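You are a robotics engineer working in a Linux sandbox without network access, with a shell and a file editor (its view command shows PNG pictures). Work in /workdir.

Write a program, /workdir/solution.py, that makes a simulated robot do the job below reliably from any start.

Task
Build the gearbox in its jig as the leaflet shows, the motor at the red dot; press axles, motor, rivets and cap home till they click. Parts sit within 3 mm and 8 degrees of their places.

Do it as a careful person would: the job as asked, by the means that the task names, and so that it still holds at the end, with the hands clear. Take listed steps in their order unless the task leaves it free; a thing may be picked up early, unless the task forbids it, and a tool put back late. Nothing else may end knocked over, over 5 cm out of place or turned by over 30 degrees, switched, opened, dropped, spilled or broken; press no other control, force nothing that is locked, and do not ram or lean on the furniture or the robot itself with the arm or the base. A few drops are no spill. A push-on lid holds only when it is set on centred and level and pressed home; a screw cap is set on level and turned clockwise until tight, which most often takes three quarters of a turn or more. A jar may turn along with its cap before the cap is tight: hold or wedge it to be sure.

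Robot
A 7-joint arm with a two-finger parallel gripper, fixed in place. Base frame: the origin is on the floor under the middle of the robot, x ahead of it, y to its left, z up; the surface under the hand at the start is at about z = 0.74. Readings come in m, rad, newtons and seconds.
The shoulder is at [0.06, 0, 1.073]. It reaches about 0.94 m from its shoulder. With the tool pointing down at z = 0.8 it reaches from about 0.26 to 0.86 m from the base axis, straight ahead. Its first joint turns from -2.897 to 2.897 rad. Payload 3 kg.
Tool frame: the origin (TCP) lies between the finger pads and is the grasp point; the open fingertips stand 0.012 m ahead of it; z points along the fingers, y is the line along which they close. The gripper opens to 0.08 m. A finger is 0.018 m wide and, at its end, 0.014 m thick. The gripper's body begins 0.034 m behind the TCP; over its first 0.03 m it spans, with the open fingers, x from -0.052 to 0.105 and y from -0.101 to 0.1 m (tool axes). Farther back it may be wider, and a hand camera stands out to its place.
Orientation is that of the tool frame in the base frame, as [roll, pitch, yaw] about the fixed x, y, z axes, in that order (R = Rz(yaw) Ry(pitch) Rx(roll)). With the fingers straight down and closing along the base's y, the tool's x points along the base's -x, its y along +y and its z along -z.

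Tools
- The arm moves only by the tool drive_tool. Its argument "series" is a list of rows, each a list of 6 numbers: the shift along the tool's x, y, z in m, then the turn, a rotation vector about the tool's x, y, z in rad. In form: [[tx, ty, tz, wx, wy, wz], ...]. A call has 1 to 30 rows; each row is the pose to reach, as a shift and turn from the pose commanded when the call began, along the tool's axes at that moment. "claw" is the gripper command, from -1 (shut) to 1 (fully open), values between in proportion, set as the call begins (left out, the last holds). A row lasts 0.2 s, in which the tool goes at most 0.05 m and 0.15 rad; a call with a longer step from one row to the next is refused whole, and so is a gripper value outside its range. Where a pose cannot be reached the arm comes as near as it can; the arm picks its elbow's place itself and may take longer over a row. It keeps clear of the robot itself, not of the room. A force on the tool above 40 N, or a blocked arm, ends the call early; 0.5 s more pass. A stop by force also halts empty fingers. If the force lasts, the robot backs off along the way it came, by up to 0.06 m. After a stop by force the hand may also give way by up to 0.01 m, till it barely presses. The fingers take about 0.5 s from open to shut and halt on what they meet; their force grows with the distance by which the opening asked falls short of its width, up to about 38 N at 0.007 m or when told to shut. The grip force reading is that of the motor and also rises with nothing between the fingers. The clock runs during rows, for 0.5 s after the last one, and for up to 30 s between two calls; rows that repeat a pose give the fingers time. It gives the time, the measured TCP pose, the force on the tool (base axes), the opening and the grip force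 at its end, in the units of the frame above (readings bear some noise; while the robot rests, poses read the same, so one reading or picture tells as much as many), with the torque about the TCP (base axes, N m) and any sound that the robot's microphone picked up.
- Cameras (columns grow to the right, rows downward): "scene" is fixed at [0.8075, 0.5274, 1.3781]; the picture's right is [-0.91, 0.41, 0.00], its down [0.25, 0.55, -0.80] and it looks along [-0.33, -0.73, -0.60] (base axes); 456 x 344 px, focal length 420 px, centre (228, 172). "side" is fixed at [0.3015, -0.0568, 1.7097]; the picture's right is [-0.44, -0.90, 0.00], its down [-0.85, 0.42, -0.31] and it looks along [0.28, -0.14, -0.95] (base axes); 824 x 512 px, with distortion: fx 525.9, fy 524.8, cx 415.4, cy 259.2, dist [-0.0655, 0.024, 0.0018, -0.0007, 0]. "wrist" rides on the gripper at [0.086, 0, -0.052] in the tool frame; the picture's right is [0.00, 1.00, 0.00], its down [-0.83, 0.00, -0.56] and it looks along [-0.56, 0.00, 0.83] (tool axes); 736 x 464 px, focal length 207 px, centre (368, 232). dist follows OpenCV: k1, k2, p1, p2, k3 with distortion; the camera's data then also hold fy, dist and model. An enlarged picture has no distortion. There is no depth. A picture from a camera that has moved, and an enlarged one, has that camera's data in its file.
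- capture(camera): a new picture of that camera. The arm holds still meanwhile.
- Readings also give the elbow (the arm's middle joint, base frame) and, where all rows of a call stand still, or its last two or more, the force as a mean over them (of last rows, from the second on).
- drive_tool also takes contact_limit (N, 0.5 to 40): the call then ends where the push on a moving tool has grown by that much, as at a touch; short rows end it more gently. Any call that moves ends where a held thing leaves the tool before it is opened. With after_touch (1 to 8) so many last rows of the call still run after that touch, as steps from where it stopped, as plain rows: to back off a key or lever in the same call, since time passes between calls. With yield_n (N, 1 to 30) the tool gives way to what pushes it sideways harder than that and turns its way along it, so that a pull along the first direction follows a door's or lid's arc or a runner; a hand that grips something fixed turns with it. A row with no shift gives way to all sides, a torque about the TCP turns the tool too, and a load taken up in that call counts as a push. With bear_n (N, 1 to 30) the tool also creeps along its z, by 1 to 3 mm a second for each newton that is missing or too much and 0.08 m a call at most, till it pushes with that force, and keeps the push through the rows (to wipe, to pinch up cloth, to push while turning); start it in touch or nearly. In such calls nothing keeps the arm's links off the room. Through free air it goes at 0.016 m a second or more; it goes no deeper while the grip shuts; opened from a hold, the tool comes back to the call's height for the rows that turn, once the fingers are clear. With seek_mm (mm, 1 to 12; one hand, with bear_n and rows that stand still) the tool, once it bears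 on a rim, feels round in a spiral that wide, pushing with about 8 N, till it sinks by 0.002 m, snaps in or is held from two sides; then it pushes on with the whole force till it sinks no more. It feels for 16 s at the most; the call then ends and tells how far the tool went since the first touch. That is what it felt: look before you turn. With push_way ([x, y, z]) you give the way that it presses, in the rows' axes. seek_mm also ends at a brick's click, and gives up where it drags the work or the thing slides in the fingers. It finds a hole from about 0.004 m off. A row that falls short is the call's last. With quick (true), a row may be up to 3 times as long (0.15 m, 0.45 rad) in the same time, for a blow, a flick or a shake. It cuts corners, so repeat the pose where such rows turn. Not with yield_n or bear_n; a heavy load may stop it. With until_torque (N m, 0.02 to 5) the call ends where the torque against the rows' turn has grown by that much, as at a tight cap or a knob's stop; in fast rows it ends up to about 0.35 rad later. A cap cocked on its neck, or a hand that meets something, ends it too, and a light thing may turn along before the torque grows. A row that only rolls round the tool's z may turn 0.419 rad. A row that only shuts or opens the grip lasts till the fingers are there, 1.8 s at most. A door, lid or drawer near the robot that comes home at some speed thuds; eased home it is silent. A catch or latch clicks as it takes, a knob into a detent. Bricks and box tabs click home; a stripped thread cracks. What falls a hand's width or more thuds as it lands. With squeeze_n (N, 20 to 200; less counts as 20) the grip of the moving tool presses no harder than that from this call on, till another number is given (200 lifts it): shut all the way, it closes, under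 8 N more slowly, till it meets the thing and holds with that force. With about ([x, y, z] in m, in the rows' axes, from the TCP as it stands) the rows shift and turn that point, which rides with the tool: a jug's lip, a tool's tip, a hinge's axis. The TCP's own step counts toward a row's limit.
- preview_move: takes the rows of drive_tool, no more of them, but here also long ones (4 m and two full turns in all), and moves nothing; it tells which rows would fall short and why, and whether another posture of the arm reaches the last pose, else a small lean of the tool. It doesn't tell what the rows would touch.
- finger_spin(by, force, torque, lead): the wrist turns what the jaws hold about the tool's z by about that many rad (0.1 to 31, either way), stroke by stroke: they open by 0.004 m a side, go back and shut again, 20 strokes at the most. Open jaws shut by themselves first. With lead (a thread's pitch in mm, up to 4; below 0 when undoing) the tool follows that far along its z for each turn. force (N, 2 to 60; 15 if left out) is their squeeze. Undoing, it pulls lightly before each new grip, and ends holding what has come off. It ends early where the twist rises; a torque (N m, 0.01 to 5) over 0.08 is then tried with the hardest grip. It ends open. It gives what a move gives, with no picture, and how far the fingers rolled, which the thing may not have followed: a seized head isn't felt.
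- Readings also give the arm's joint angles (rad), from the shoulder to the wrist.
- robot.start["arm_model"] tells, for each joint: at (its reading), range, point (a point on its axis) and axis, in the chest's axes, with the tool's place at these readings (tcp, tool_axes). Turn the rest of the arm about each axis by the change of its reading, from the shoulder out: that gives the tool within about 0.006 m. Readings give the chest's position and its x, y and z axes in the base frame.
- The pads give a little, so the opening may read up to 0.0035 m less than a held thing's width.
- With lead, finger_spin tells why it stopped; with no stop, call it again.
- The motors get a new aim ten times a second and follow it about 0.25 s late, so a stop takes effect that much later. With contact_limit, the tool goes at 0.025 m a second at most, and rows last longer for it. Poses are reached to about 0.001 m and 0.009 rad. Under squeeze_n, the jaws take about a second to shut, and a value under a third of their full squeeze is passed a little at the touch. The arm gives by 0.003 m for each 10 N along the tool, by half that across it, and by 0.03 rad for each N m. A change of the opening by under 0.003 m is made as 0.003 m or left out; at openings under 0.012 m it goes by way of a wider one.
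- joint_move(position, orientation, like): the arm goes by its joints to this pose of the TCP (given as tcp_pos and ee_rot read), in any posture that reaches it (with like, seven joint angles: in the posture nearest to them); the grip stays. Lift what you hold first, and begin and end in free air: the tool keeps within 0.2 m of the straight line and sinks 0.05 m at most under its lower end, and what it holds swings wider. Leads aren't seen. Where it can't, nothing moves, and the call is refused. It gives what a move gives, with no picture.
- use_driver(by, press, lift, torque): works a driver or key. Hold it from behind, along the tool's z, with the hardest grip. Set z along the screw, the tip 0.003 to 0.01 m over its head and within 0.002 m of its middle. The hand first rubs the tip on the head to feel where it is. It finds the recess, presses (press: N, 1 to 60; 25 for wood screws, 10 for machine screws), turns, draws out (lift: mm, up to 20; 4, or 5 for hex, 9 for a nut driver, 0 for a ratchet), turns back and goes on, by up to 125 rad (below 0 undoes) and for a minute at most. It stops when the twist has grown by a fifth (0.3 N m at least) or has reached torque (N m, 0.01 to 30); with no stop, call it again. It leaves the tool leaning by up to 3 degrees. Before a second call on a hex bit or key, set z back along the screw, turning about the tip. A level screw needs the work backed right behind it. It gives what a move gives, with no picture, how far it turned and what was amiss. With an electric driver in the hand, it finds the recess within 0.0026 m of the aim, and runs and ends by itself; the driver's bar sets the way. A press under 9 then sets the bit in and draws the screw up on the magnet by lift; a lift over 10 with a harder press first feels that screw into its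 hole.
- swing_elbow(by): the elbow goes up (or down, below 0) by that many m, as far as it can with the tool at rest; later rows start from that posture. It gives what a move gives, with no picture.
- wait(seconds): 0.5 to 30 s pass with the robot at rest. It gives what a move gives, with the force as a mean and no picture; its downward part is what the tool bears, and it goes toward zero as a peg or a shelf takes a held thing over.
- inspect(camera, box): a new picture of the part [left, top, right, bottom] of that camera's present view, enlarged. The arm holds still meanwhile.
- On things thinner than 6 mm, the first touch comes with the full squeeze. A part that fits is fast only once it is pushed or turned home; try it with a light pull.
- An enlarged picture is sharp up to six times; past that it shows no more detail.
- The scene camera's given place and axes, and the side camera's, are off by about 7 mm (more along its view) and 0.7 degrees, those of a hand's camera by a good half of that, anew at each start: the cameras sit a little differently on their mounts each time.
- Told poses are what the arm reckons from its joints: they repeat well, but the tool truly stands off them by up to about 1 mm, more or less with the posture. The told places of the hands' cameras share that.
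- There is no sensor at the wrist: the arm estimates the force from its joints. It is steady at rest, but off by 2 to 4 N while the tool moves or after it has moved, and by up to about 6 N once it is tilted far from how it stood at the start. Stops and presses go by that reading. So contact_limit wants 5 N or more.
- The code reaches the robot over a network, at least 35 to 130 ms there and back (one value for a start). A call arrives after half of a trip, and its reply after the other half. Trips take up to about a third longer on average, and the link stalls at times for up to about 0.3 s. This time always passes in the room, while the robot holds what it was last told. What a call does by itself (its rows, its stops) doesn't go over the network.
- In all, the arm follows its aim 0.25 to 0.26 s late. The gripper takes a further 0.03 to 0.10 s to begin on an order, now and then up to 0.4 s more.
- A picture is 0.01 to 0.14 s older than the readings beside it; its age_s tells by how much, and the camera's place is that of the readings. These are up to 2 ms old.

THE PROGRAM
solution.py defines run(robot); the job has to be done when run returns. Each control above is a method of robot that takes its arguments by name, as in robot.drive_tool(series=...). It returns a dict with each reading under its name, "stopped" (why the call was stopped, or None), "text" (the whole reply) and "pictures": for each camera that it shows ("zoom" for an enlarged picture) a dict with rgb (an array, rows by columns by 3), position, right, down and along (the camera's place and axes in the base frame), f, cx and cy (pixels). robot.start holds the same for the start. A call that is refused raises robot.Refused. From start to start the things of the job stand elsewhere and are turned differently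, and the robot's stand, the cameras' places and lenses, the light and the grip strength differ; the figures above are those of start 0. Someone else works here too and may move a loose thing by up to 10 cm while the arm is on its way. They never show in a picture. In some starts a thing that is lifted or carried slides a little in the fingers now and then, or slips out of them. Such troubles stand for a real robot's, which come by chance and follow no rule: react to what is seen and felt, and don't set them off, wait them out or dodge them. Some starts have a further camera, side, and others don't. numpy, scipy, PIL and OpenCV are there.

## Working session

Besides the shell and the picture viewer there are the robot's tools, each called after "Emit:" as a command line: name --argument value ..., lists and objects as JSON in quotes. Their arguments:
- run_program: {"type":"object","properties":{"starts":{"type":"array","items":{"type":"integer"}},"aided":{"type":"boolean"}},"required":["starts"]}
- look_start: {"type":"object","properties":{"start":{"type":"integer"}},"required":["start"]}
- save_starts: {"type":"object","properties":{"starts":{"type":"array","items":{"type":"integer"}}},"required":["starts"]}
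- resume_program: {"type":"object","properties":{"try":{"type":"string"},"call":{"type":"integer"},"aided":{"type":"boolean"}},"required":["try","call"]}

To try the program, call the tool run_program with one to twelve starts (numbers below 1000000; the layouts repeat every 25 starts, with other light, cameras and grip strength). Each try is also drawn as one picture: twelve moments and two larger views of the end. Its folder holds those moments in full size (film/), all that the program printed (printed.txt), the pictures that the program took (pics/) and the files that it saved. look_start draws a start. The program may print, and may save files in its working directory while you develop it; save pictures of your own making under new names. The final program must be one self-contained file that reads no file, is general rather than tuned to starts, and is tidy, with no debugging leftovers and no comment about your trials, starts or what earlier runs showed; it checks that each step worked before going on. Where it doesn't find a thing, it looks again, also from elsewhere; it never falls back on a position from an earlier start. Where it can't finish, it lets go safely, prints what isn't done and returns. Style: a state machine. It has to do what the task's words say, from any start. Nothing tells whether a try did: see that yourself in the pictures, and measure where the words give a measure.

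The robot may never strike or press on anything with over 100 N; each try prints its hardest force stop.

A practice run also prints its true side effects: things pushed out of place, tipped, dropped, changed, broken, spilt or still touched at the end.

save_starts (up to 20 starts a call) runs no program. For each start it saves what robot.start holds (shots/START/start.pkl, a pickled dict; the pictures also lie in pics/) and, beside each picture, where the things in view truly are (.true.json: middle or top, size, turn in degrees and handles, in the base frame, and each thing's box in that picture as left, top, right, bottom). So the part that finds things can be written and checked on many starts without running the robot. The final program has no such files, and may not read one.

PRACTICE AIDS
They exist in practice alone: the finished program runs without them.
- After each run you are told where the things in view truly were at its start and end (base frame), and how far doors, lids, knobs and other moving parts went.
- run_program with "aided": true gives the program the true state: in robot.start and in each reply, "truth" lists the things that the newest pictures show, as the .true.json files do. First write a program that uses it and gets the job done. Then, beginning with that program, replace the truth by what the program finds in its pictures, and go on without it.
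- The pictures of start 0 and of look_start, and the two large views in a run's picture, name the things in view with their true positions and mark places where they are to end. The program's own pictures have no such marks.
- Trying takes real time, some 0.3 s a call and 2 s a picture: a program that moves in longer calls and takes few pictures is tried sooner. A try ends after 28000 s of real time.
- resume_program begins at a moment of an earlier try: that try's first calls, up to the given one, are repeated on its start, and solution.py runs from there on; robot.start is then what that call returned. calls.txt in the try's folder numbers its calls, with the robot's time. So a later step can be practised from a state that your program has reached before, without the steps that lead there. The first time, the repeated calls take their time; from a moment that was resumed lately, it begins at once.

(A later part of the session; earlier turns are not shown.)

```bash
cd /workdir && sed -n 418,680p src/j_job.py
```

```text
    def plan(self):
        """Chooses a grasp and where to bring the part with it."""
        bench = self.bench
        self.part = part = self.raked or self.part
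        self.move = self.guided and bench.plan_push(part, self.step) or \
            bench.plan(part, None if self.aside else self.step, self.tries)
        self.raked = part if self.move and self.move.goal.name == "rake" else None
        if self.raked:
            self.tries[part] += 0.5
            self.part, self.aside = bench.loose_plate(), True
        if self.move:
            return State.PICK
        self.tries[part] += 1
        if part.kind is AXLE and bench.on_jig(part) and self.may_pour():
            return State.EMPTY
        near = [other for other in bench.loose if other is not part and self.tries[other] < self.tries[part]
                and distance(other.middle, part.middle) < other.kind.radius + part.kind.radius + 0.03]
        if not near:
            return State.CHOOSE
        self.part, self.aside = min(near, key=lambda other: distance(other.middle, part.middle)), True
        return State.LOCATE

    def pick(self):
        """Checks the part's place from just above it, goes down gently and takes it."""
        arm, part, move = self.arm, self.part, self.move
        kind = part.kind
        clear = max(25 * MM, apply(move.part, kind.shape.corners)[:, 2].max() + 25 * MM - move.tool[2, 3])
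        if not self.travel(moved(move.tool, EZ * clear), (move.width + OPENING) * MM):
            self.tries[part] += 1
            return State.LOCATE
        view = self.photo(apply(move.part, kind.shape.corners), 5 * MM)
        T, met = fit_pose([view], kind, move.part, (1.2, 1.2, 0.4, 0.3, 0.3, 1), (2, 1.2, 0.8, 0.5, 0.35, 0.25),
                          [thing.solid for thing in self.bench.things(part)])
        if met < 0.3 or distance(T[:3, 3], move.part[:3, 3]) > 5.5 * MM:
            self.tries[part] += 1
            self.bench.failed.append(move.tool)
            return State.LOCATE
        tool = T @ inv(move.part) @ move.tool
        arm.move(moved(tool, EZ * (clear - 10 * MM)), speed=0.01)
        if arm.creep(tool, step=2 * MM) and arm.pose[2, 3] - tool[2, 3] > 1.5 * MM:
            self.rise(clear)
            self.tries[part] += 1
            self.bench.failed.append(tool)
            return State.LOCATE
        if lies_thin(kind, T):
            arm.press(6, 2.5 * MM)
        arm.clicked = arm.popped = False
        by_its_point = kind is RIVET and abs(tool[:3, 1] @ T[:3, 2]) > 0.8
        arm.grip(move.width * MM)
        arm.grip(0.0 if move.rough else max(move.width - (2 if by_its_point else 9), 0) * MM)
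        self.bench.spares.clear()
        self.held = moved(inv(tool) @ T, (inv(arm.pose) @ tool)[:3, 3] * (1, 0, 1))
        self.grip = arm.gap
        if self.lost() or not move.rough and abs(arm.gap / MM - move.width + 0.7) > 2.5:
            self.tries[part] += 1
            self.held = None
            arm.grip((move.width + OPENING) * MM)
            self.rise(clear)
            return State.LOCATE
        self.tries[move.goal.name] += 1
        self.tries["insert"] = 0
        self.error = np.eye(4)
        if move.goal.name == "home":
            move.spot = moved(arm.aim @ self.held, EZ * (move.spot[2, 3] - T[2, 3]))
            return State.INSERT
        self.rise(35 * MM)
        return State.CARRY

    def rake(self):
        """Draws a part out of its corner with the plate, which then goes back to where it lay."""
        arm, move = self.arm, self.move
        arm.creep(moved(arm.aim, (move.end - move.spot)[:3, 3]), 10, 3 * MM)
        way = unit((move.end - move.spot)[:3, 3])
        gone = (self.error @ arm.pose @ self.held - move.spot)[:3, 3] @ way
        self.raked.pose = moved(self.raked.pose, way * max(gone - 20 * MM, 0.0))
        arm.creep(moved(arm.aim, (EZ - way) * 8 * MM), 10, 3 * MM)
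        self.rise(40 * MM)
        home = moved(move.part, 0.5 * MM * EZ)
        self.move = replace(move, goal=Goal("aside", home, 0.0, home[None], np.zeros(1)), spot=home, end=None)
        self.error = np.eye(4)
        return State.CARRY

    def empty(self):
        """Sets out to tip the case, as an axle seems to lie in it where the fingers cannot get at it."""
        bench = self.bench
        self.pours += 1
        self.move = bench.plan_pour(bench.built[STEPS[0]])
        if not self.move:
            return State.CHOOSE
        self.begin_step(STEPS[0])
        self.part, self.aside = bench.built.pop(self.step), False
        bench.loose = [self.part] + [part for part in bench.loose if part.kind is not AXLE or not bench.on_jig(part)]
        return State.PICK

    def pour(self):
        """Gives the axle time to fall out of the tipped case, which then goes back into the jig."""
        arm, seat = self.arm, self.bench.seat(self.step)
        arm.follow([moved(arm.aim, EZ * lift * MM) for lift in (12, 0, 12, 0, 0, 0, 0)])
        self.mislaid[AXLE] = self.move.goal.seat[:3, 3]
        self.move = replace(self.move, goal=guided_goal("seat", CASE, seat, self.step.entry, (0,), 0.0), spot=seat)
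        return State.CARRY

    def above_goal(self, height):
        """The tool's pose with the part so far above where it begins to be guided."""
        goal, spot = self.move.goal, self.move.spot
        top = max(goal.seat[2, 3] + goal.entry - spot[2, 3], 0.0) if goal.entry else 0.0
        return inv(self.error) @ moved(spot, EZ * (top + height)) @ inv(self.held)

    def dropped(self):
        """Forgets a part that has slipped; if it has caught between the fingers again, it is put down first."""
        arm, part = self.arm, self.part
        part.pose = arm.pose @ self.held
        if arm.gap > arm.asked + 0.6 * MM:
            self.set_down()
        else:
            self.rise(30 * MM)
        self.held = None
        self.mislaid[part.kind] = part.middle
        self.bench.loose.remove(part)
        return State.SEARCH

    def carry(self):
        """Brings the part above its goal."""
        raking = self.move.goal.name == "rake"
        arrived = not self.lost() and self.travel(self.above_goal((35 if raking else 10) * MM))
        if self.lost():
            return self.dropped()
        if not arrived:
            return State.WITHDRAW
        if self.move.goal.name == "pour":
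            return State.POUR
        return State.ALIGN if self.move.goal.entry or raking else State.INSERT

    def align(self):
        """Measures the part in the hand and the goal under it, and brings the one over the other."""
        arm, bench, part, goal = self.arm, self.bench, self.part, self.move.goal
        before = self.held
        part.pose = arm.pose @ before
        points = np.vstack([*part.blocks, moved(goal.seat, EZ * goal.entry)[:3, 3]])
        met = self.find_in_hand(self.close_up(bench.jig if goal.name == "seat" else bench.board, points))
        self.askew = met < (0.45 if part.kind is MOTOR else 0.57) and self.tries["askew"] < 2
        if self.askew:
            self.tries["askew"] += 1
            return State.WITHDRAW
        if np.linalg.norm(rotvec(self.held @ inv(before))) > 4 * DEG:
            self.tries["insert"] += 1
            move = self.tries["insert"] < len(RETRIES) and bench.plan_onward(part, self.in_hand(), goal)
            self.move = move or self.move
            return State.CARRY if move else State.WITHDRAW
        trust, toward, across = RETRIES[self.tries["insert"]]
        self.error = nudged(np.eye(4), trust * np.r_[self.error[:3, 3], rotvec(self.error)])
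        self.shift = frame_along(-EZ, arm.aim[:3, 0]) @ (toward, across, 0) * MM
        arm.move(moved(self.above_goal(3 * MM), self.shift), speed=0.004, rest=1)
        return State.INSERT

    def insert(self):
        """Lowers the part gently into its goal."""
        arm, move, goal = self.arm, self.move, self.move.goal
        tool = inv(self.error) @ move.spot @ inv(self.held)
        lift = move.spot[2, 3] - goal.seat[2, 3]
        clicks = goal.name in ("seat", "home") and self.step.clicks
        if not goal.entry:
            arm.creep(tool, 7, 1.2 * MM)
            return State.RAKE if goal.name == "rake" else State.RELEASE
        tool = moved(tool, self.shift * (goal.name != "home"))
        arrived = self.lower(tool, max(goal.entry - lift - 3 * MM if clicks else 0.0, 1.2 * MM))
        if self.lost():
            return self.dropped()
        if goal.name == "home" or arrived:
            upright = tilt_of(tool @ UPSIDE_DOWN) < 15 * DEG and lift < 0.5 * MM
            return State.PRESS if clicks and (upright or goal.name == "home") else State.RELEASE
        self.tries["insert"] += 1
        if arm.blocked or self.tries["insert"] >= len(RETRIES):
            self.bench.failed.append(tool)
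            return State.WITHDRAW
        arm.move(moved(arm.aim, EZ * max(self.above_goal(4 * MM)[2, 3] - arm.aim[2, 3], 3 * MM)), speed=0.004, rest=2)
        return State.ALIGN

    def press(self):
        """Presses the held part home till it clicks; gently, an axle that is down already, or the fingers slide on it."""
        self.tries["press"] += 1
        short = self.arm.pose[2, 3] - (inv(self.error) @ self.move.spot @ inv(self.held))[2, 3]
        if self.part.kind is AXLE and self.move.goal.name == "home" and short < 0.7 * MM:
            self.arm.press(18, 1.2 * MM)
        else:
            self.arm.press(32, short + 3 * MM)
        return State.RELEASE

    def withdraw(self):
        """Takes a part that will not go in to a holder or a free spot, to begin with it anew."""
        bench, part, name = self.bench, self.part, self.move.goal.name
        self.rise(20 * MM)
        ways, goals = self.in_hand(), []
        if name == "seat" and part.kind in HOLDERS and not self.askew:
            goals += bench.holder_goals(part, 0.0)
        if name != "aside":
            goals.append(bench.aside_goal(part, 5.0))
        self.move, self.error, self.raked, self.askew, self.tries["insert"] = None, np.eye(4), None, False, 0
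        for goal in goals:
            self.move = bench.plan_onward(part, ways, goal, self.move)
        if self.move:
            return State.CARRY
        self.set_down()
        return State.LOCATE

    def release(self):
        """Opens a little, or more where something is wedged between the fingers, and backs off upward."""
        arm, bench, part, goal = self.arm, self.bench, self.part, self.move.goal
        part.pose = self.error @ arm.pose @ self.held
        arm.grip(self.move.width * MM + (OPENING - 2) * MM)
        if arm.gap > arm.asked + 1.5 * MM:
            arm.grip(arm.gap + 4 * MM)
        self.held = None
        self.rise(max(25 * MM, np.vstack(part.blocks)[:, 2].max() + 25 * MM - arm.aim[2, 3]))
        if self.raked:
            self.part, self.raked, self.aside = self.raked, None, self.raked.kind is not self.step.kind
            return State.LOCATE
        if goal.name not in ("seat", "home"):
            if goal.entry:
                part.pose = moved(part.pose, goal.seat[:3, 3] - self.move.spot[:3, 3])
            return State.CHOOSE if self.aside else State.LOCATE
        return State.CHECK

    def check(self):
        """Looks whether the part sits where the leaflet shows it, and heeds a snap that was heard to come undone."""
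        bench, part, step = self.bench, self.part, self.step
        kind, seat = part.kind, bench.seat(step)
        above = np.clip(self.offset_from_seat()[1], 0, step.entry) * MM
        view = self.close_up(bench.jig, np.vstack([apply(seat, kind.shape.corners), part.middle]))
        view.pose = self.error @ view.pose
        solids = [thing.solid for thing in bench.things(part)]
        spread = (0.6, 0.6, 1, 0.5, 0.5, 0.5) if kind.length else (0.2, 0.2, 1.5, 1, 1, 1)
        T, met = max((fit_pose([view], kind, moved(seat, EZ * lift), spread, (1, 0.6, 0.4, 0.25), solids)
                      for lift in np.arange(0, above + 1.5 * MM, 2.5 * MM)), key=second)
        if met > 0.4:
            part.pose = T
        following = self.judge() if met > 0.6 else State.LOCATE
        if self.arm.popped and (step.clicks or not self.arm.clicked):
            axles = [other for other in bench.built if other.kind is AXLE and other is not step]
            if kind is PLATE:
                for axle in axles:
                    bench.undo(axle)
            else:
                self.suspects = sorted(axles, key=lambda axle: abs(axle.seat[0] - step.seat[0]))[:3]
            following = State.CHOOSE
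        self.arm.popped = False
        return following

    def finish(self):
        """Takes the hand clear and tells what is not done."""
        left = [step.kind.name for step in STEPS if not self.bench or step not in self.bench.built]
        if self.held is not None:
            self.set_down()
        if self.bench:
            self.travel(pose(self.bench.free_spot() + 0.22 * EZ, tool_axes(yaw_and_lean(self.arm.aim)[0])))
        print("Not built in: " + ", ".join(left) if left else "The gearbox is built.")
        return State.DONE


def run(robot):
    Job(robot).run()
```

```bash
cd /workdir && cat src/h_find.py
```

```text
# ---------------------------------------------------------------- finding large things

FIELD = (-560, 360), (-520, 260)        # the part of the bench that is searched, in mm from where the board first lay


def grid(T, xs, ys, cell, z=0.0):
    """Points over a rectangle that is given in mm in the frame T."""
    x, y = np.meshgrid(np.arange(*xs, cell), np.arange(*ys, cell))
    return apply(T, np.dstack([x, y, 0 * x + z]) * MM)


def shares(views, masks, points):
    """In what share of the views that show them the points lie in the masks."""
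    total, count = 0.0, 0.01
    for view, mask in zip(views, masks):
        pixels = view.project(points)
        shown = view.holds(pixels)
        total, count = total + shown * sample(mask.astype(np.float32), pixels), count + shown
    return (total / count).astype(np.float32)


def best_rectangle(inside, around, halves, cell, step):
    """Where a rectangle best fills one map and is framed by another: score, row and column, angle."""
    reach = int((math.hypot(*halves) + 30) / cell)
    x, y = np.meshgrid(*[np.arange(-reach, reach + 1) * cell] * 2)
    best = (-np.inf,)
    for angle in np.arange(0, 180, step) * DEG:
        outside = np.maximum(np.abs(x * math.cos(angle) + y * math.sin(angle)) - halves[0],
                             np.abs(y * math.cos(angle) - x * math.sin(angle)) - halves[1])
        score = sum(cv2.filter2D(values, -1, (kernel / kernel.sum()).astype(np.float32), borderType=cv2.BORDER_CONSTANT)
                    for values, kernel in ((inside, outside < 0), (around, (outside > 0) & (outside < 20))))
        best = max(best, (float(score.max()), np.unravel_index(score.argmax(), score.shape), angle))
    return best


def spot_board(views, frame, xs, ys, cell, step):
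    """The beige board on its green mat, with its y pointing away from the robot: a score up to 2 and a pose."""
    points = grid(frame, xs, ys, cell, 4)
    colours = [chroma(view.rgb) for view in views]
    beige = shares(views, [(r > -0.03) & (r < 0.3) & (b > -0.5) & (b < -0.12) & (v > 60) for r, b, v in colours], points)
    mat = shares(views, [(r < -0.45) & (b > -0.35) & (b < 0.15) for r, b, _ in colours], points)
    score, index, angle = best_rectangle(1.2 * beige, 0.8 * (mat - beige), (155, 85), cell, step)
    x, y, _ = points[index]
    angle += heading(frame)
    return score, flat_pose(x, y, TABLE, angle + math.pi * (np.cross(direction(angle), (x, y, 0))[2] < 0))


def spot_slab(kind, views, field, others):
    """The jig, the case or the plate: the share of its edges that were met, and its pose."""
    level, rise = {JIG: (8, 0), CASE: (8, 0), PLATE: (12, 9)}[kind]
    points = grid(field, *FIELD, 3, level)
    inside = shares(views, [evidence(view, kind.shape.colours[0], others).clip(0) for view in views], points)
    _, index, angle = best_rectangle(inside, -inside, kind.shape.corners.max(0)[:2] / MM, 3, 4)
    fits = []
    for turn in (0, math.pi):
        T = flat_pose(*points[index][:2], field[2, 3] + rise * MM, heading(field) + angle + turn)
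        T, _ = fit_pose(views, kind, T, (6, 6, 6, 0.01, 0.01, 5), (4, 2.5, 1.5))
        lean = 0.01 if kind is JIG else 3
        T, met = fit_pose(views, kind, T, (2, 2, 2, lean, lean, 2), (1.5, 1, 0.6, 0.4))
        dot = shares(views, [view.mask("red") for view in views], at(T, *RED_DOT)[None, None]).item() if kind is JIG else 0
        fits.append((met + dot, met, T))
    return max(fits, key=first)[1:]


class Clutter:
    """How high everything stands that is not of the kit: the wall, the leaflet, jars and other jigs."""
    CELL = 4

    def __init__(self, views, field, things, least, earlier=None):
        """What is narrower than least (mm) and not known is left out: it may be a part.

        Where the views don't reach, an earlier map holds on.
        """
        self.field = field
        points = grid(field, *FIELD, self.CELL)
        y = apply(inv(field), points)[..., 1] / MM
        blocks = [block for thing in things for block in thing.blocks]
        mats = [cv2.medianBlur(view.mask("mat"), 3) for view in views]
        ground = [mat + view.covered(blocks, 4) > 0 for mat, view in zip(mats, views)]
        seen = cv2.erode(np.uint8(shares(views, [np.ones_like(mat) for mat in mats], points) > 0.5), disc(4))
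        last_seen = np.maximum.accumulate(seen * np.arange(len(seen))[:, None])
        free = np.take_along_axis(shares(views, ground, points), last_seen, 0)
        blocked = cv2.morphologyEx(np.uint8(free < 0.15), cv2.MORPH_OPEN, disc(2))
        blocked *= cv2.dilate(cv2.morphologyEx(blocked, cv2.MORPH_OPEN, disc(least / self.CELL / 2)), disc(6))
        heights = blocked * 120.0
        for z in range(114, 0, -6):
            heights[(blocked > 0) & (shares(views, ground, points + EZ * z * MM) > 0.15)] = z
        whole = cv2.morphologyEx(blocked, cv2.MORPH_CLOSE, disc(3))
        broad = cv2.dilate(cv2.morphologyEx(whole, cv2.MORPH_OPEN, disc(11)), disc(6)) * blocked
        leaning = np.cumsum(broad * (y > -100), axis=0) * self.CELL / math.tan(LEAFLET_LEAN)
        heights = np.where(broad, np.where(y > 85, np.minimum(leaning + 4, 400), 20), heights)
        outline = np.zeros_like(blocked)
        fill_hull(outline, np.argwhere(cv2.erode(np.uint8(shares(views, mats, points) > 0.6), disc(2)))[:, ::-1])
        nearest = ndimage.distance_transform_edt(1 - outline, return_distances=False, return_indices=True)
        rows, columns = np.indices(outline.shape) - nearest
        wall = broad * (columns > np.maximum(0.5 * np.abs(rows), 1))
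        heights[cv2.morphologyEx(wall, cv2.MORPH_OPEN, disc(3)) > 0] = 400
        self.heights = np.float32(np.where(seen, heights * MM, earlier.heights) if earlier else heights * MM)

    def cells(self, points):
        return (apply(inv(self.field), points)[..., :2] / MM - (FIELD[0][0], FIELD[1][0])) / self.CELL

    def at(self, points):
        cells = self.cells(points).astype(np.float32)
        return cv2.remap(self.heights, cells[..., 0], cells[..., 1], cv2.INTER_NEAREST, borderMode=cv2.BORDER_REPLICATE)

    def near(self, point):
        return self.at(point + circle(12)[None] * 12 * MM).any()

    def mark(self, view):
        """Tells a view which of its pixels show clutter, where a part is unlikely."""
        pixels = np.dstack(np.meshgrid(*[np.arange(1.5, size, 4) for size in view.size]))
        hit = sum(self.at(view.on_level(pixels, self.field[2, 3] + z)) > z for z in np.arange(0, 50, 8) * MM)
        view.weight = 1 - 0.65 * np.float32(cv2.resize(cv2.dilate(np.uint8(hit), disc(2)), view.size) > 0)
        return view


# ---------------------------------------------------------------- finding small parts

PATCH = 96


def evidence(view, colours, others, centre=None):
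    """1 where a view shows the colours and -1 where not; 0 where other things explain either."""
    blocks = [pair for thing in others for pair in zip(thing.blocks, thing.kind.shape.colours)]
    blocks.sort(key=lambda pair: pair[0][:, 2].max())
    alike = view.covered([block for block, _ in blocks], 2, [bool(set(shown) & set(colours)) for _, shown in blocks])
    before = [block for block, _ in blocks if centre is not None and block[:, 2].max() > centre[2] - 3 * MM
              and np.linalg.norm((block - view.eye)[:, :2], axis=1).min() < distance(centre[:2], view.eye[:2])]
    hand = view.covered([apply(T, block) for shape, T in view.hand if shape is FINGER for block in shape.blocks], 2)
    mask = view.thin[0] if "thin" in colours else view.mask(*colours)
    shown = mask * ~alike
    if "thin" in colours:
        mask = np.maximum(mask, view.thin[1])
        shown = np.maximum(shown, view.thin[1] * (1 - view.mask("dark")) * ~view.outlined(others, 1.3 * MM))
    return (shown * view.weight - (1 - mask) * ~view.covered(before)) * ~hand


class Patch:
    """A small square of a view round a place, in which poses of a part are scored by its colours and edges."""

    def __init__(self, view, kind, centre, reach, others):
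        self.view, self.kind, self.centre = view, kind, centre
        self.cell = (2 * (kind.radius + reach) + 6 * MM) / PATCH
        self.scale = (centre - view.eye) @ view.pose[:3, 2] / (view.f * self.cell)
        self.origin = view.project(centre) - PATCH / 2 / self.scale
        self.paints = sorted(set(kind.shape.colours) - {MIRROR}) + [MIRROR]
        layers = []
        for colours in self.paints[:-1]:
            shown = self.cut(evidence(view, colours, others, centre))
            layers += [shown, np.maximum(shown, 0)]
        level = np.log(self.cut(view.light, cv2.BORDER_REPLICATE) + 0.004)
        dx, dy = (cv2.Sobel(level, -1, *order) / 8 for order in ((1, 0), (0, 1)))
        power = (dx ** 2 + dy ** 2).sum(2)
        weight = 1 / (power + 0.002 + 4 * np.percentile(power, 30))
        layers += [cv2.GaussianBlur(part.sum(2) * weight, (0, 0), 0.8) for part in (dx ** 2 - dy ** 2, 2 * dx * dy)]
        self.layers = np.array(layers, np.float32)
        self.spectra = fft.rfft2(self.layers)

    def cut(self, image, border=cv2.BORDER_CONSTANT):
        if self.scale < 0.7:
            image = cv2.blur(image, (2 * int(0.5 / self.scale) + 1,) * 2)
        warp = np.column_stack([np.eye(2), -self.origin]) * self.scale
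        return cv2.warpAffine(image, warp, (PATCH, PATCH), borderMode=border)

    def pixels(self, points):
        return (self.view.project(points) - self.origin) * self.scale

    def kernels(self, T):
        shape = self.kind.shape
        drawn = np.zeros((PATCH, PATCH), np.uint8)
        blocks = [(apply(T, block), colours) for block, colours in zip(shape.blocks, shape.colours)]
        for block, colours in sorted(blocks, key=lambda b: -distance(b[0].mean(0), self.view.eye)):
            fill_hull(drawn, self.pixels(block), 1 + self.paints.index(colours))
        if self.kind.glint and abs(T[2, 2]) < 0.75:
            x, half, *ends = self.kind.glint
            streak = [at(pose(T[:3, 3], frame_along(T[:3, 2], EZ)), x, side * half, z) for side in SIDES for z in ends]
            fill_hull(drawn, self.pixels(streak), 1 + self.paints.index(shape.colours[0]))
        weights = np.array([(drawn == i).sum() for i in range(1, len(self.paints))]) ** 0.5
        kernels = []
        for i, weight in enumerate(weights):
            inside = (drawn == i + 1).astype(np.uint8)
            rim = (cv2.dilate(inside, disc(3 * MM / self.cell)) - inside) * (drawn != len(self.paints))
            share = weight / max(weights.sum(), 1)
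            kernels += [inside * share / max(inside.sum(), 1), rim * -0.8 * share / max(rim.sum(), 1)]
        _, pixels, normals = seen_edges(self.view, shape, T, hand=False)
        cells = np.round((pixels - self.origin) * self.scale).astype(int).clip(0, PATCH - 1) @ (1, PATCH)
        for part in (normals[:, 0] ** 2 - normals[:, 1] ** 2, 2 * normals[:, 0] * normals[:, 1]):
            kernels.append(np.bincount(cells, part, PATCH ** 2).reshape(PATCH, PATCH) / (len(cells) + 1))
        return np.array(kernels, np.float32)

    def colour_score(self, T):
        return float((self.kernels(T) * self.layers)[:-2].sum())

    def shifts(self, points):
        """For places of the part's middle, the indices into what scores() gives."""
        return np.round(self.pixels(points) - PATCH / 2).astype(int) % PATCH @ (1, PATCH)

    def scores(self, T):
        return fft.irfft2((self.spectra * fft.rfft2(self.kernels(T)).conj()).sum(0), (PATCH, PATCH)).ravel()


def attitudes(kind, leaning):
    """Turns in which a part may rest, each with a penalty for being unusual."""
    for tilt in np.arange(0, 91 if kind.flips or kind.shelf and not leaning else 181, 15 if kind is AXLE else 22.5 if leaning else 90):
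        count = max(round((48 if kind is AXLE else 16 if tilt != 90 else 24) * math.sin(tilt * DEG)), 1 if kind.round else 12)
        rolls = (0, 30, 90, 150) if leaning and not kind.round and 0 < tilt < 180 else (0,)
        for turn, roll in itertools.product(np.arange(count) * 2 * math.pi / count, rolls):
            if turn < math.pi or not (kind.flips and tilt == 90):
                yield rot(EZ * turn) @ rot(EY * tilt * DEG) @ rot(EZ * roll * DEG), 0.04 * ((tilt % 90 != 0) + (roll != 0) + (tilt > 100))


def about_middle(kind, middle, R):
    return pose(middle - R[:, 2] * kind.height / 2 * MM, R)


def neighbours(kind, T):
    """Poses near to one, which a fit may have taken for it."""
    middle, axes = at(T, z=kind.height / 2), frame_along(T[:3, 2], -EZ)
    for side, axis in itertools.product(SIDES, axes.T):
        yield moved(T, side * axis * 2.5 * MM)
    turns = [axes[:, 0] * 15, axes[:, 1] * 20] + [axes[:, 2] * roll for roll in (18, 40, 80) if not kind.round]
    for side, turn in itertools.product(SIDES, turns):
        yield about_middle(kind, middle, rot(side * turn * DEG) @ T[:3, :3])


def identify(kind, centre, views, others, floor, expected=None, close=True):
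    """How a small part rests near a place: a score up to 1, and its pose."""
    reach = 12 * MM + 0.4 * kind.radius if close else 6 * MM + 0.7 * kind.radius
    others = [thing for thing in others if thing.kind.length or thing.kind is BOARD or thing.kind is JIG
              or distance(thing.middle, centre) < 0.1]
    patches = [Patch(view, kind, centre, reach, others) for view in views]
    steps = np.arange(-reach, reach, patches[0].cell * 1.5)
    places = centre + np.stack(np.meshgrid(steps, steps, steps), -1).reshape(-1, 3)
    places = places[np.linalg.norm(places - centre, axis=1) < reach]
    shifts = [patch.shifts(places) for patch in patches]
    guesses = []
    for R, penalty in attitudes(kind, close):
        T = about_middle(kind, centre, R)
        score = sum(patch.scores(T)[index] for patch, index in zip(patches, shifts)) / len(patches) - penalty
        score -= places[:, 2] < centre[2] + floor - apply(T, kind.shape.corners)[:, 2].min() - 3 * MM
        guesses.append((score.max(), about_middle(kind, places[score.argmax()], R)))
    guesses.sort(key=lambda guess: -guess[0])
    if not close:
        return guesses[0][0] / 1.6, guesses[0][1]
    starts = [] if expected is None else [expected]
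    for _, T in guesses:
        if all(angle_between(T[:3, 2], other[:3, 2]) > 20 * DEG or other is expected for other in starts):
            starts.append(T)
    solids = [thing.solid for thing in others]

    def fitted(T, lean=12.0, bonus=0.0):
        streak = int(kind is AXLE and abs(T[2, 2]) < 0.75)
        spread = np.array((2, 2, 2, lean, lean, 12)) / (1 + streak)
        T, met = fit_pose(views, kind, T, spread, (1.2, 0.8, 0.5, 0.35, 0.25)[streak:], solids)
        by_edges, by_colours = (0.35, 0.65) if streak else (0.75, 0) if kind is AXLE else (0.6, 0.4)
        return by_edges * met + by_colours * np.mean([patch.colour_score(T) for patch in patches]) + bonus, T

    best, before = max(map(fitted, starts[:4]), key=first), 0.0
    if best[0] < 0.75:
        best = max(best, *map(fitted, starts[4:10]), key=first)
    while max(before + 0.015, 0.3) < best[0] < 0.75:
        before, best = best[0], max(best, *map(fitted, neighbours(kind, best[1])), key=first)
    plumb = settled(kind, best[1], 15)
    if kind is AXLE and abs(best[1][2, 2]) < 0.6:
        level = about_middle(kind, at(plumb, z=kind.height / 2), frame_along(plumb[:3, 2] * (1, 1, 0)))
        return max(best, fitted(level, 0.01, 0.07), key=first)
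    return max(best, fitted(plumb, 0.01, 0.02), key=first) if abs(plumb[2, 2]) > 0.9999 else best


def likely_places(kind, views, field, others, levels, count):
    """The places where the views agree best on a part's colours."""
    colours = kind.shape.colours[0]
    masks = [evidence(view, colours, others).clip(0) for view in views]
    pinions = [evidence(view, kind.shape.colours[-1], others).clip(0) for view in views if kind is MOTOR]
    size = {AXLE: 1.5, GEAR: 12, OUTPUT: 12}.get(kind, 0.3 * min(kind.width, kind.height))
    maps = []
    for z in levels:
        share = shares(views, masks, grid(field, *FIELD, 1.5, z))
        score = cv2.GaussianBlur(share ** 2, (0, 0), size / 1.5) - 0.8 * cv2.GaussianBlur(share, (0, 0), kind.radius / MM)
        if pinions:
            brass = shares(views, pinions, grid(field, *FIELD, 1.5, z))
            score = np.maximum(score, cv2.GaussianBlur(brass ** 2, (0, 0), 1.5) - cv2.GaussianBlur(brass, (0, 0), 8))
        maps.append(score)
    best, level = np.max(maps, 0), np.argmax(maps, 0)
    for _ in range(count):
        row, column = np.unravel_index(best.argmax(), best.shape)
        if best[row, column] < 0.05:
            return
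        yield at(field, FIELD[0][0] + 1.5 * column, FIELD[1][0] + 1.5 * row, levels[level[row, column]])
        cv2.circle(best, (int(column), int(row)), round(kind.radius / MM / 1.5) + 1, 0, -1)


def nearest_views(views, point, count):
    shown = [view for view in views if view.holds(view.project(point), 15)]
    return sorted(shown, key=lambda view: distance(view.eye, point))[:count]


def find_parts(kind, count, views, field, others, levels, doubted, last_seen=None):
    """The likeliest parts of a small kind in views of the whole field, best first.

    Doubted places count for less, and so do those far from where a mislaid part was last seen.
    """
    found = []
    for place in likely_places(kind, views, field, others, levels, 2 * count + 8):
        near = nearest_views(views, place, 3)
        if near:
            score, T = identify(kind, place, near, others, field[2, 3], close=False)
            middle = at(T, z=kind.height / 2)
            doubts = (len(near) < 2) + sum(distance(middle, other) < kind.radius + 4 * MM for other in doubted)
            covered = any(other.kind.width and other.hides(middle[None], middle + EZ)[0] for other in others)
            axis = apply(T, np.outer(np.linspace(0, kind.height * MM, 7), EZ))[None]
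            weight = np.mean([sample(view.weight, view.project(axis)) for view in near])
            if last_seen is not None:
                weight *= 0.6 + 0.4 * math.exp(-(distance(middle[:2], last_seen[:2]) / 0.1) ** 2)
            if score > 0.15 and not covered:
                found.append(Thing(kind, T, min(score, 0.99) * weight * 0.55 ** doubts))
    chosen = []
    for part in sorted(found, key=lambda part: -part.score):
        if all(distance(part.middle, other.middle) > 1.1 * kind.radius for other in chosen):
            chosen.append(part)
    return chosen
```

```bash
cd /workdir && cat src/c_models.py; cat src/b_shape.py | sed -n 1,150p
```

```text
# ---------------------------------------------------------------- the kit (sizes in mm)

AXLE_X = (-30, -6, 18, 42)
BOSS_TOPS = (10, 14, 18, 22)
POSTS = ((-60.5, -21), (-60.5, 21), (60.5, -21), (60.5, 21))
MOTOR_X = -53
AXLE_CUPS = [(-126 + 36 * i, -58) for i in range(4)]
RIVET_CUPS = [(18 + 36 * i, -58) for i in range(4)]
GEAR_PEGS = [(-125 + 50 * i, 55) for i in range(4)]
MOTOR_RING = (-125, -2)
JIG_TOP = 8
RED_DOT = (-82.7, 0, JIG_TOP)
LEAFLET_LEAN = 28 * DEG
SIDES = (-1, 1)
TOP_ONLY, BOTTOM_ONLY, NO_RIMS = (False, True), (True, False), (False, False)
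MIRROR = ("pale", "beige", "mat", "dark")


def board_shape():
    shape = Shape(2.0, "beige").box((-155, 155), (-85, 85), (0, 6))
    for place in AXLE_CUPS:
        shape.cone(5.5, 6, 17, *place).ring(2.36, 17, *place)
    for place in RIVET_CUPS:
        shape.cone(4.4, 6, 18, *place).ring(2.4, 18, *place)
    for place in GEAR_PEGS:
        shape.cone(5.8, 6, 14, *place)
    return shape.paint("beige", "dark").cone(9.4, 6, 17, *MOTOR_RING).ring(6.4, 17, *MOTOR_RING)


def jig_shape():
    shape = Shape(2.0, "pale").box((-87.5, 87.5), (-45.5, 45.5), (0, 8))
    shape.paint("red").cone(4, 7, 8, RED_DOT[0], rims=TOP_ONLY, outline=False).paint("dark", "pale")
    for x, y in itertools.product(SIDES, SIDES):
        for chamfer, zs, rims in ((0, (8, 12), BOTTOM_ONLY), (2, (12, 14), TOP_ONLY)):
            shape.box((54.4 * x, 75.4 * x), ((27.4 + chamfer) * y, 34.4 * y), zs, rims=rims)
            shape.box(((68.4 + chamfer) * x, 75.4 * x), (13.4 * y, 34.4 * y), zs, rims=rims)
    return shape


def case_shape():
    shape = Shape(1.5, "dark").box((-68, 68), (-27, 27), (0, 4))
    shape.box((65.2, 68), (-16, 16), (4, 14), rims=TOP_ONLY)
    shape.box((-64.7, -61), (-10.3, 10.3), (4, 25), rims=TOP_ONLY, uprights=())
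    for side in SIDES:
        shape.box((-55, 55), (24.2 * side, 27 * side), (4, 14), rims=TOP_ONLY)
        shape.box((-61, -48), (10.3 * side, 13 * side), (4, 25), rims=TOP_ONLY)
    for place in POSTS:
        shape.cone(5.5, 4, 34, *place).ring(3.1, 34, *place)
    for x, top in zip(AXLE_X, BOSS_TOPS):
        shape.cone(4.1, 4, top, x).ring(2.45, top, x)
    return shape


def plate_shape():
    shape = Shape(1.5, "sky").box((-68, 68), (-27, 27), (0, 3)).ring(11.63, 3, -52).ring(4.76, 3, AXLE_X[3])
    for place in POSTS:
        shape.ring(2.36, 3, *place)
    for x in AXLE_X[:3]:
        shape.ring(2.03, 3, x)
    return shape


def rest_shape():
    shape = Shape(1.5, "beige").box((-48, 48), (-8, 8), (0, 9))
    for side in SIDES:
        shape.box((30.5 * side, 38.5 * side), (-32, 32), (0, 9))
    return shape


def wheel_shape(colour):
    return Shape(0.8, colour).cone(16.75, 0, 3, outline=False).cone(19, 0, 3, outline=False)


def with_shaft(shape):
    return shape.cone(3.9, 3, 27).cone(2.5, 27, 33)


def axle_shape():
    shape = Shape(0.6, "pale", "thin").cone(0.8, 0, 0.7, r1=1.5).cone(1.5, 32.3, 33, r1=0.8)
    return shape.paint(*MIRROR).cone(1.5, 0.7, 32.3, rims=NO_RIMS)


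def motor_shape():
    shape = Shape(0.7, "pale").barrel(10.1, 7.2, 26.7, 31.7).cone(3, 31.7, 33.3)
    for side in SIDES:
        for x in SIDES:
            shape.line((x, 6 * side, 31.9), (x, 6 * side, 34.7))
    shape.paint(*MIRROR).barrel(10.1, 7.2, 7.2, 26.7, rims=BOTTOM_ONLY)
    return shape.paint("brass", "yellow").cone(5.6, 0, 4.9, rims=NO_RIMS)


def rivet_shape():
    shape = Shape(0.5, "dark").cone(1.05, 0, 0.8, r1=1.85, rims=BOTTOM_ONLY).cone(1.85, 0.8, 9, rims=NO_RIMS)
    return shape.cone(4.95, 9, 15).cone(4.95, 15, 16, r1=3.95, rims=TOP_ONLY)


@dataclass(eq=False)
class Kind:
    """A sort of thing. Its z points up in the gearbox, from its underside."""
    name: str
    shape: Shape
    height: float = 0.0
    width: float = 0.0      # between the pads
    band: tuple = ()        # the stretch of z that the pads may hold
    length: float = 0.0     # of the flat sides that the pads hold; 0 for a small part
    shelf: float = 0.0      # the top of a wheel that the fingers must stay above
    flips: bool = False     # alike at both ends
    flats: bool = False     # a small part that is not round
    glint: tuple = ()       # the pale streak on a mirror-like part that lies: its x upward, half its width, its ends
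    toothed: Shape = None   # a gear's shape with its teeth
    pitch: float = 0.0      # the turn in degrees after which the teeth repeat

    @property
    def round(self):
        return not self.length and not self.flats

    @property
    def tipping(self):
        """The tilt from which it still falls back onto its underside."""
        return math.atan2(self.shape.corners[:, 0].max() / MM, self.height / (5 if self.shelf else 2))

    @cached_property
    def radius(self):
        """Of the ball about its middle that holds it, in m."""
        return float(np.linalg.norm(self.shape.corners - EZ * self.height / 2 * MM, axis=1).max())


@dataclass(eq=False)
class Thing:
    kind: Kind
    pose: np.ndarray
    score: float = 1.0      # how sure it is that it is there

    @property
    def middle(self):
        return at(self.pose, z=self.kind.height / 2)

    @property
    def solid(self):
        return self.kind.shape, self.pose

    @property
    def blocks(self):
        return [apply(self.pose, block) for block in self.kind.shape.blocks]

    def hides(self, points, eye):
        return self.kind.shape.hides(apply(inv(self.pose), points), apply(inv(self.pose), eye))


def sleeve(colour, height):
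    shape = Shape(0.5, colour).cone(5, 0, height).ring(2.7, 0).ring(2.7, height)
    return Kind(colour + " sleeve", shape, height, 9.6, (0, height), flips=True)


BOARD, JIG, REST = Kind("board", board_shape()), Kind("jig", jig_shape()), Kind("plate rest", rest_shape())
CASE = Kind("case", case_shape(), 34, 54, (1, 14), length=110)
POST = Kind("post", Shape().cone(5.5, 25, 34), 34, 11, (25, 34), shelf=25)
PLATE = Kind("plate", plate_shape(), 3, 54, (0, 3), length=136)
AXLE = Kind("axle", axle_shape(), 33, 3, (1, 32), flips=True, glint=(0, 1.2, 1, 32))
GUARD = Kind("room round an axle", Shape().cone(3, 0, 34.5))
GEAR = Kind("white gear", wheel_shape("pale").cone(4.75, 3, 7.5, outline=False).ring(7, 7.5).ring(1.7, 7.5),
            7.5, 10.5, (3, 7.5), shelf=3, toothed=Shape(0.8).teeth(36, 0, 3, 0.5).teeth(12, 3, 7.5).ring(1.7, 7.5), pitch=30)
OUTPUT = Kind("output gear", with_shaft(wheel_shape("orange")), 33, 7.8, (3, 27), shelf=3,
              toothed=with_shaft(Shape(0.8).teeth(36, 0, 3)), pitch=10)
WHEEL = Kind("wheel", GEAR.shape, 7.5, 35, (0, 3))
MOTOR = Kind("motor", motor_shape(), 32, 20, (8, 31.5), flats=True, glint=(7.2, 6.5, 7.5, 26.7))
SLEEVES = [sleeve("red", 16), sleeve("yellow", 12), sleeve("blue", 8)]
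RIVET = Kind("rivet", rivet_shape(), 16, 9.5, (9, 16))
ROLLER = Kind("roller", Shape(0.8, "dark").cone(10.9, 0, 12).ring(4.6, 0).ring(4.6, 12), 12, 21, (0, 12), flips=True)
CAP = Kind("cap", Shape(0.6, "green").cone(7, 0, 8).cone(7, 8, 9, r1=6, rims=TOP_ONLY).ring(2.7, 0), 9, 14, (0, 8.5))

# A finger, with x outward from its pad and y toward its tip: what it hides, and the edges that show best.
FINGER = Shape().box((0, 14.5), (-6.5, 11.5), (-9, 9)).prism([(8, -6), (12, -40), (28, -40), (28, -20), (15, -5)], -11, 11)
PALM = Shape().box((-53, 22), (-104, 104), (-100, -34))


# ---------------------------------------------------------------- solids

def circle(count):
    angles = np.arange(count) * 2 * math.pi / count
    return np.column_stack([np.cos(angles), np.sin(angles), 0 * angles])


class Shape:
    """A rigid body made of upright cones and prisms. Sizes are given in mm and kept in m."""

    def __init__(self, spacing=1.5, *colours):
        self.spacing = spacing * MM
        self.brush = colours
        self.colours = []
        self.cones = []
        self.prisms = []
        self.outlines = []
        self.blocks = []
        self.points = np.zeros((0, 3))
        self.tangents = np.zeros((0, 3))

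    def paint(self, *colours):
        """Sets the colours in which the next blocks may show."""
        self.brush = colours
        return self

    def _block(self, corners):
        self.blocks.append(np.array(corners) * MM)
        self.colours.append(self.brush)

    def _add(self, points, tangents):
        self.points = np.vstack([self.points, points])
        self.tangents = np.vstack([self.tangents, tangents])
        return self

    def ring(self, r, z, x=0.0, y=0.0):
        radial = circle(max(12, int(2 * math.pi * r * MM / self.spacing)))
        return self._add((radial * r + (x, y, z)) * MM, np.cross(EZ, radial))

    def line(self, a, b):
        a, b = np.array(a) * MM, np.array(b) * MM
        n = max(1, int(distance(a, b) / self.spacing))
        t = (np.arange(n)[:, None] + 0.5) / n
        return self._add(a + t * (b - a), np.tile(unit(b - a), (n, 1)))

    def cone(self, r, z0, z1, x=0.0, y=0.0, r1=None, rims=(True, True), outline=True):
        r1 = r if r1 is None else r1
        self.cones.append(np.array([x, y, r, r1, z0, z1]) * MM)
        if outline:
            self.outlines.append((*self.cones[-1], 1.0))
        self._block(np.vstack([circle(20) * r + (x, y, z0), circle(20) * r1 + (x, y, z1)]))
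        for drawn, radius, z in zip(rims, (r, r1), (z0, z1)):
            if drawn:
                self.ring(radius, z, x, y)
        return self

    def prism(self, corners, z0, z1, rims=(True, True), uprights=None):
        """Corners run counter-clockwise; uprights lists those whose upright edge shows."""
        corners = np.array(corners, float)
        following = np.roll(corners, -1, axis=0)
        normals = unit(np.column_stack([following[:, 1] - corners[:, 1], corners[:, 0] - following[:, 0]]))
        normals = np.vstack([np.column_stack([normals, 0 * normals[:, 0]]), -EZ, EZ])
        offsets = np.r_[(normals[:-2, :2] * corners).sum(1), -z0, z1] * MM
        self.prisms.append((normals, offsets))
        self._block([(*corner, z) for z in (z0, z1) for corner in corners])
        for i, (a, b) in enumerate(zip(corners, following)):
            for drawn, z in zip(rims, (z0, z1)):
                if drawn:
                    self.line((*a, z), (*b, z))
            if uprights is None or i in uprights:
                self.line((*a, z0), (*a, z1))
        return self

    def box(self, xs, ys, zs, **options):
        (x0, x1), (y0, y1) = sorted(xs), sorted(ys)
        return self.prism([(x0, y0), (x1, y0), (x1, y1), (x0, y1)], *zs, **options)

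    def barrel(self, r, half, z0, z1, rims=(True, True)):
        """A cylinder with two flats, at x = half and x = -half."""
        angles = np.linspace(-1, 1, 9) * math.asin(half / r)
        side = np.column_stack([-np.sin(angles), np.cos(angles)]) * r
        self.outlines.append((0.0, 0.0, r * MM, r * MM, z0 * MM, z1 * MM, half / r))
        return self.prism(np.vstack([side, -side]), z0, z1, rims, uprights=(0, 8, 9, 17))

    def teeth(self, count, z0, z1, phase=0.0):
        """A gear of module 1: its solid core, the top edges of its teeth and the feet of their tips."""
        r = count / 2
        flank = [(r - 1.25, 0.8 + count / 180), (r, 0.78), (r + 1, 0.35)]
        tooth = [(x, -y, 0) for x, y in flank] + [(x, y, 0) for x, y in flank[::-1]]
        corners = [rot(EZ * 2 * math.pi * (i + phase) / count) @ corner for i in range(count) for corner in tooth]
        for i, (a, b) in enumerate(zip(corners, corners[1:] + corners[:1])):
            for z in (z0, z1) if i % 6 == 2 and z0 == 0 else (z1,):
                self.line(a + z * EZ, b + z * EZ)
        return self.cone(r - 1.25, z0, z1, rims=(False, False), outline=False)

    def include(self, other, shift=(0, 0, 0), rims=True):
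        """Adds another body, shifted by some mm."""
        x, y, z = shift = np.array(shift) * MM
        self.cones += [cone + (x, y, 0, 0, z, z) for cone in other.cones]
        self.outlines += [np.add(outline, (x, y, 0, 0, z, z, 0)) for outline in other.outlines]
        self.prisms += [(normals, offsets + normals @ shift) for normals, offsets in other.prisms]
        return self._add(other.points + shift, other.tangents) if rims else self

    @cached_property
    def corners(self):
        return np.vstack(self.blocks)

    def edges(self, eye):
        """Points and tangents of all edges, with the cones' outlines as seen from eye."""
        points, tangents = [self.points], [self.tangents]
        for x, y, r0, r1, z0, z1, widest in self.outlines:
            away = math.hypot(eye[0] - x, eye[1] - y)
            cosine = (r0 + (r1 - r0) * (eye[2] - z0) / (z1 - z0)) / max(away, 1e-9)
            if abs(cosine) > 0.97:
                continue
            n = max(1, int((z1 - z0) / self.spacing))
            t = (np.arange(n)[:, None] + 0.5) / n
            for side in (-1, 1):
                radial = direction(math.atan2(eye[1] - y, eye[0] - x) + side * math.acos(cosine))
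                a, b = radial * r0 + (x, y, z0), radial * r1 + (x, y, z1)
                if abs(radial[0]) <= widest:
                    points.append(a + t * (b - a))
                    tangents.append(np.tile(unit(b - a), (n, 1)))
        return np.vstack(points), np.vstack(tangents)

    def hides(self, points, eye, grow=-0.15 * MM):
        """Which of the points this body hides from eye."""
        ray = eye - points
        hidden = np.zeros(len(points), bool)
        rise = np.where(np.abs(ray[:, 2]) < 1e-9, 1e-9, ray[:, 2])
        for x, y, r0, r1, z0, z1 in self.cones:
            ta, tb = (z0 - grow - points[:, 2]) / rise, (z1 + grow - points[:, 2]) / rise
            lo, hi = np.maximum(np.minimum(ta, tb), 0), np.minimum(np.maximum(ta, tb), 1)
            start = points[:, :2] - (x, y)
            nearest = -(start * ray[:, :2]).sum(1) / ((ray[:, :2] ** 2).sum(1) + 1e-12)
            t = np.clip(nearest, lo, np.maximum(lo, hi))
            radius = r0 + (r1 - r0) * np.clip((points[:, 2] + t * rise - z0) / (z1 - z0), 0, 1)
            hidden |= (lo < hi) & (np.linalg.norm(start + t[:, None] * ray[:, :2], axis=1) < radius + grow)
        for normals, offsets in self.prisms:
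            speed = ray @ normals.T
            speed[np.abs(speed) < 1e-12] = 1e-12
            t = (offsets + grow - points @ normals.T) / speed
            lo = np.where(speed < 0, t, 0).max(1).clip(0)
            hidden |= lo < np.where(speed > 0, t, 1).min(1).clip(None, 1)
        return hidden
```

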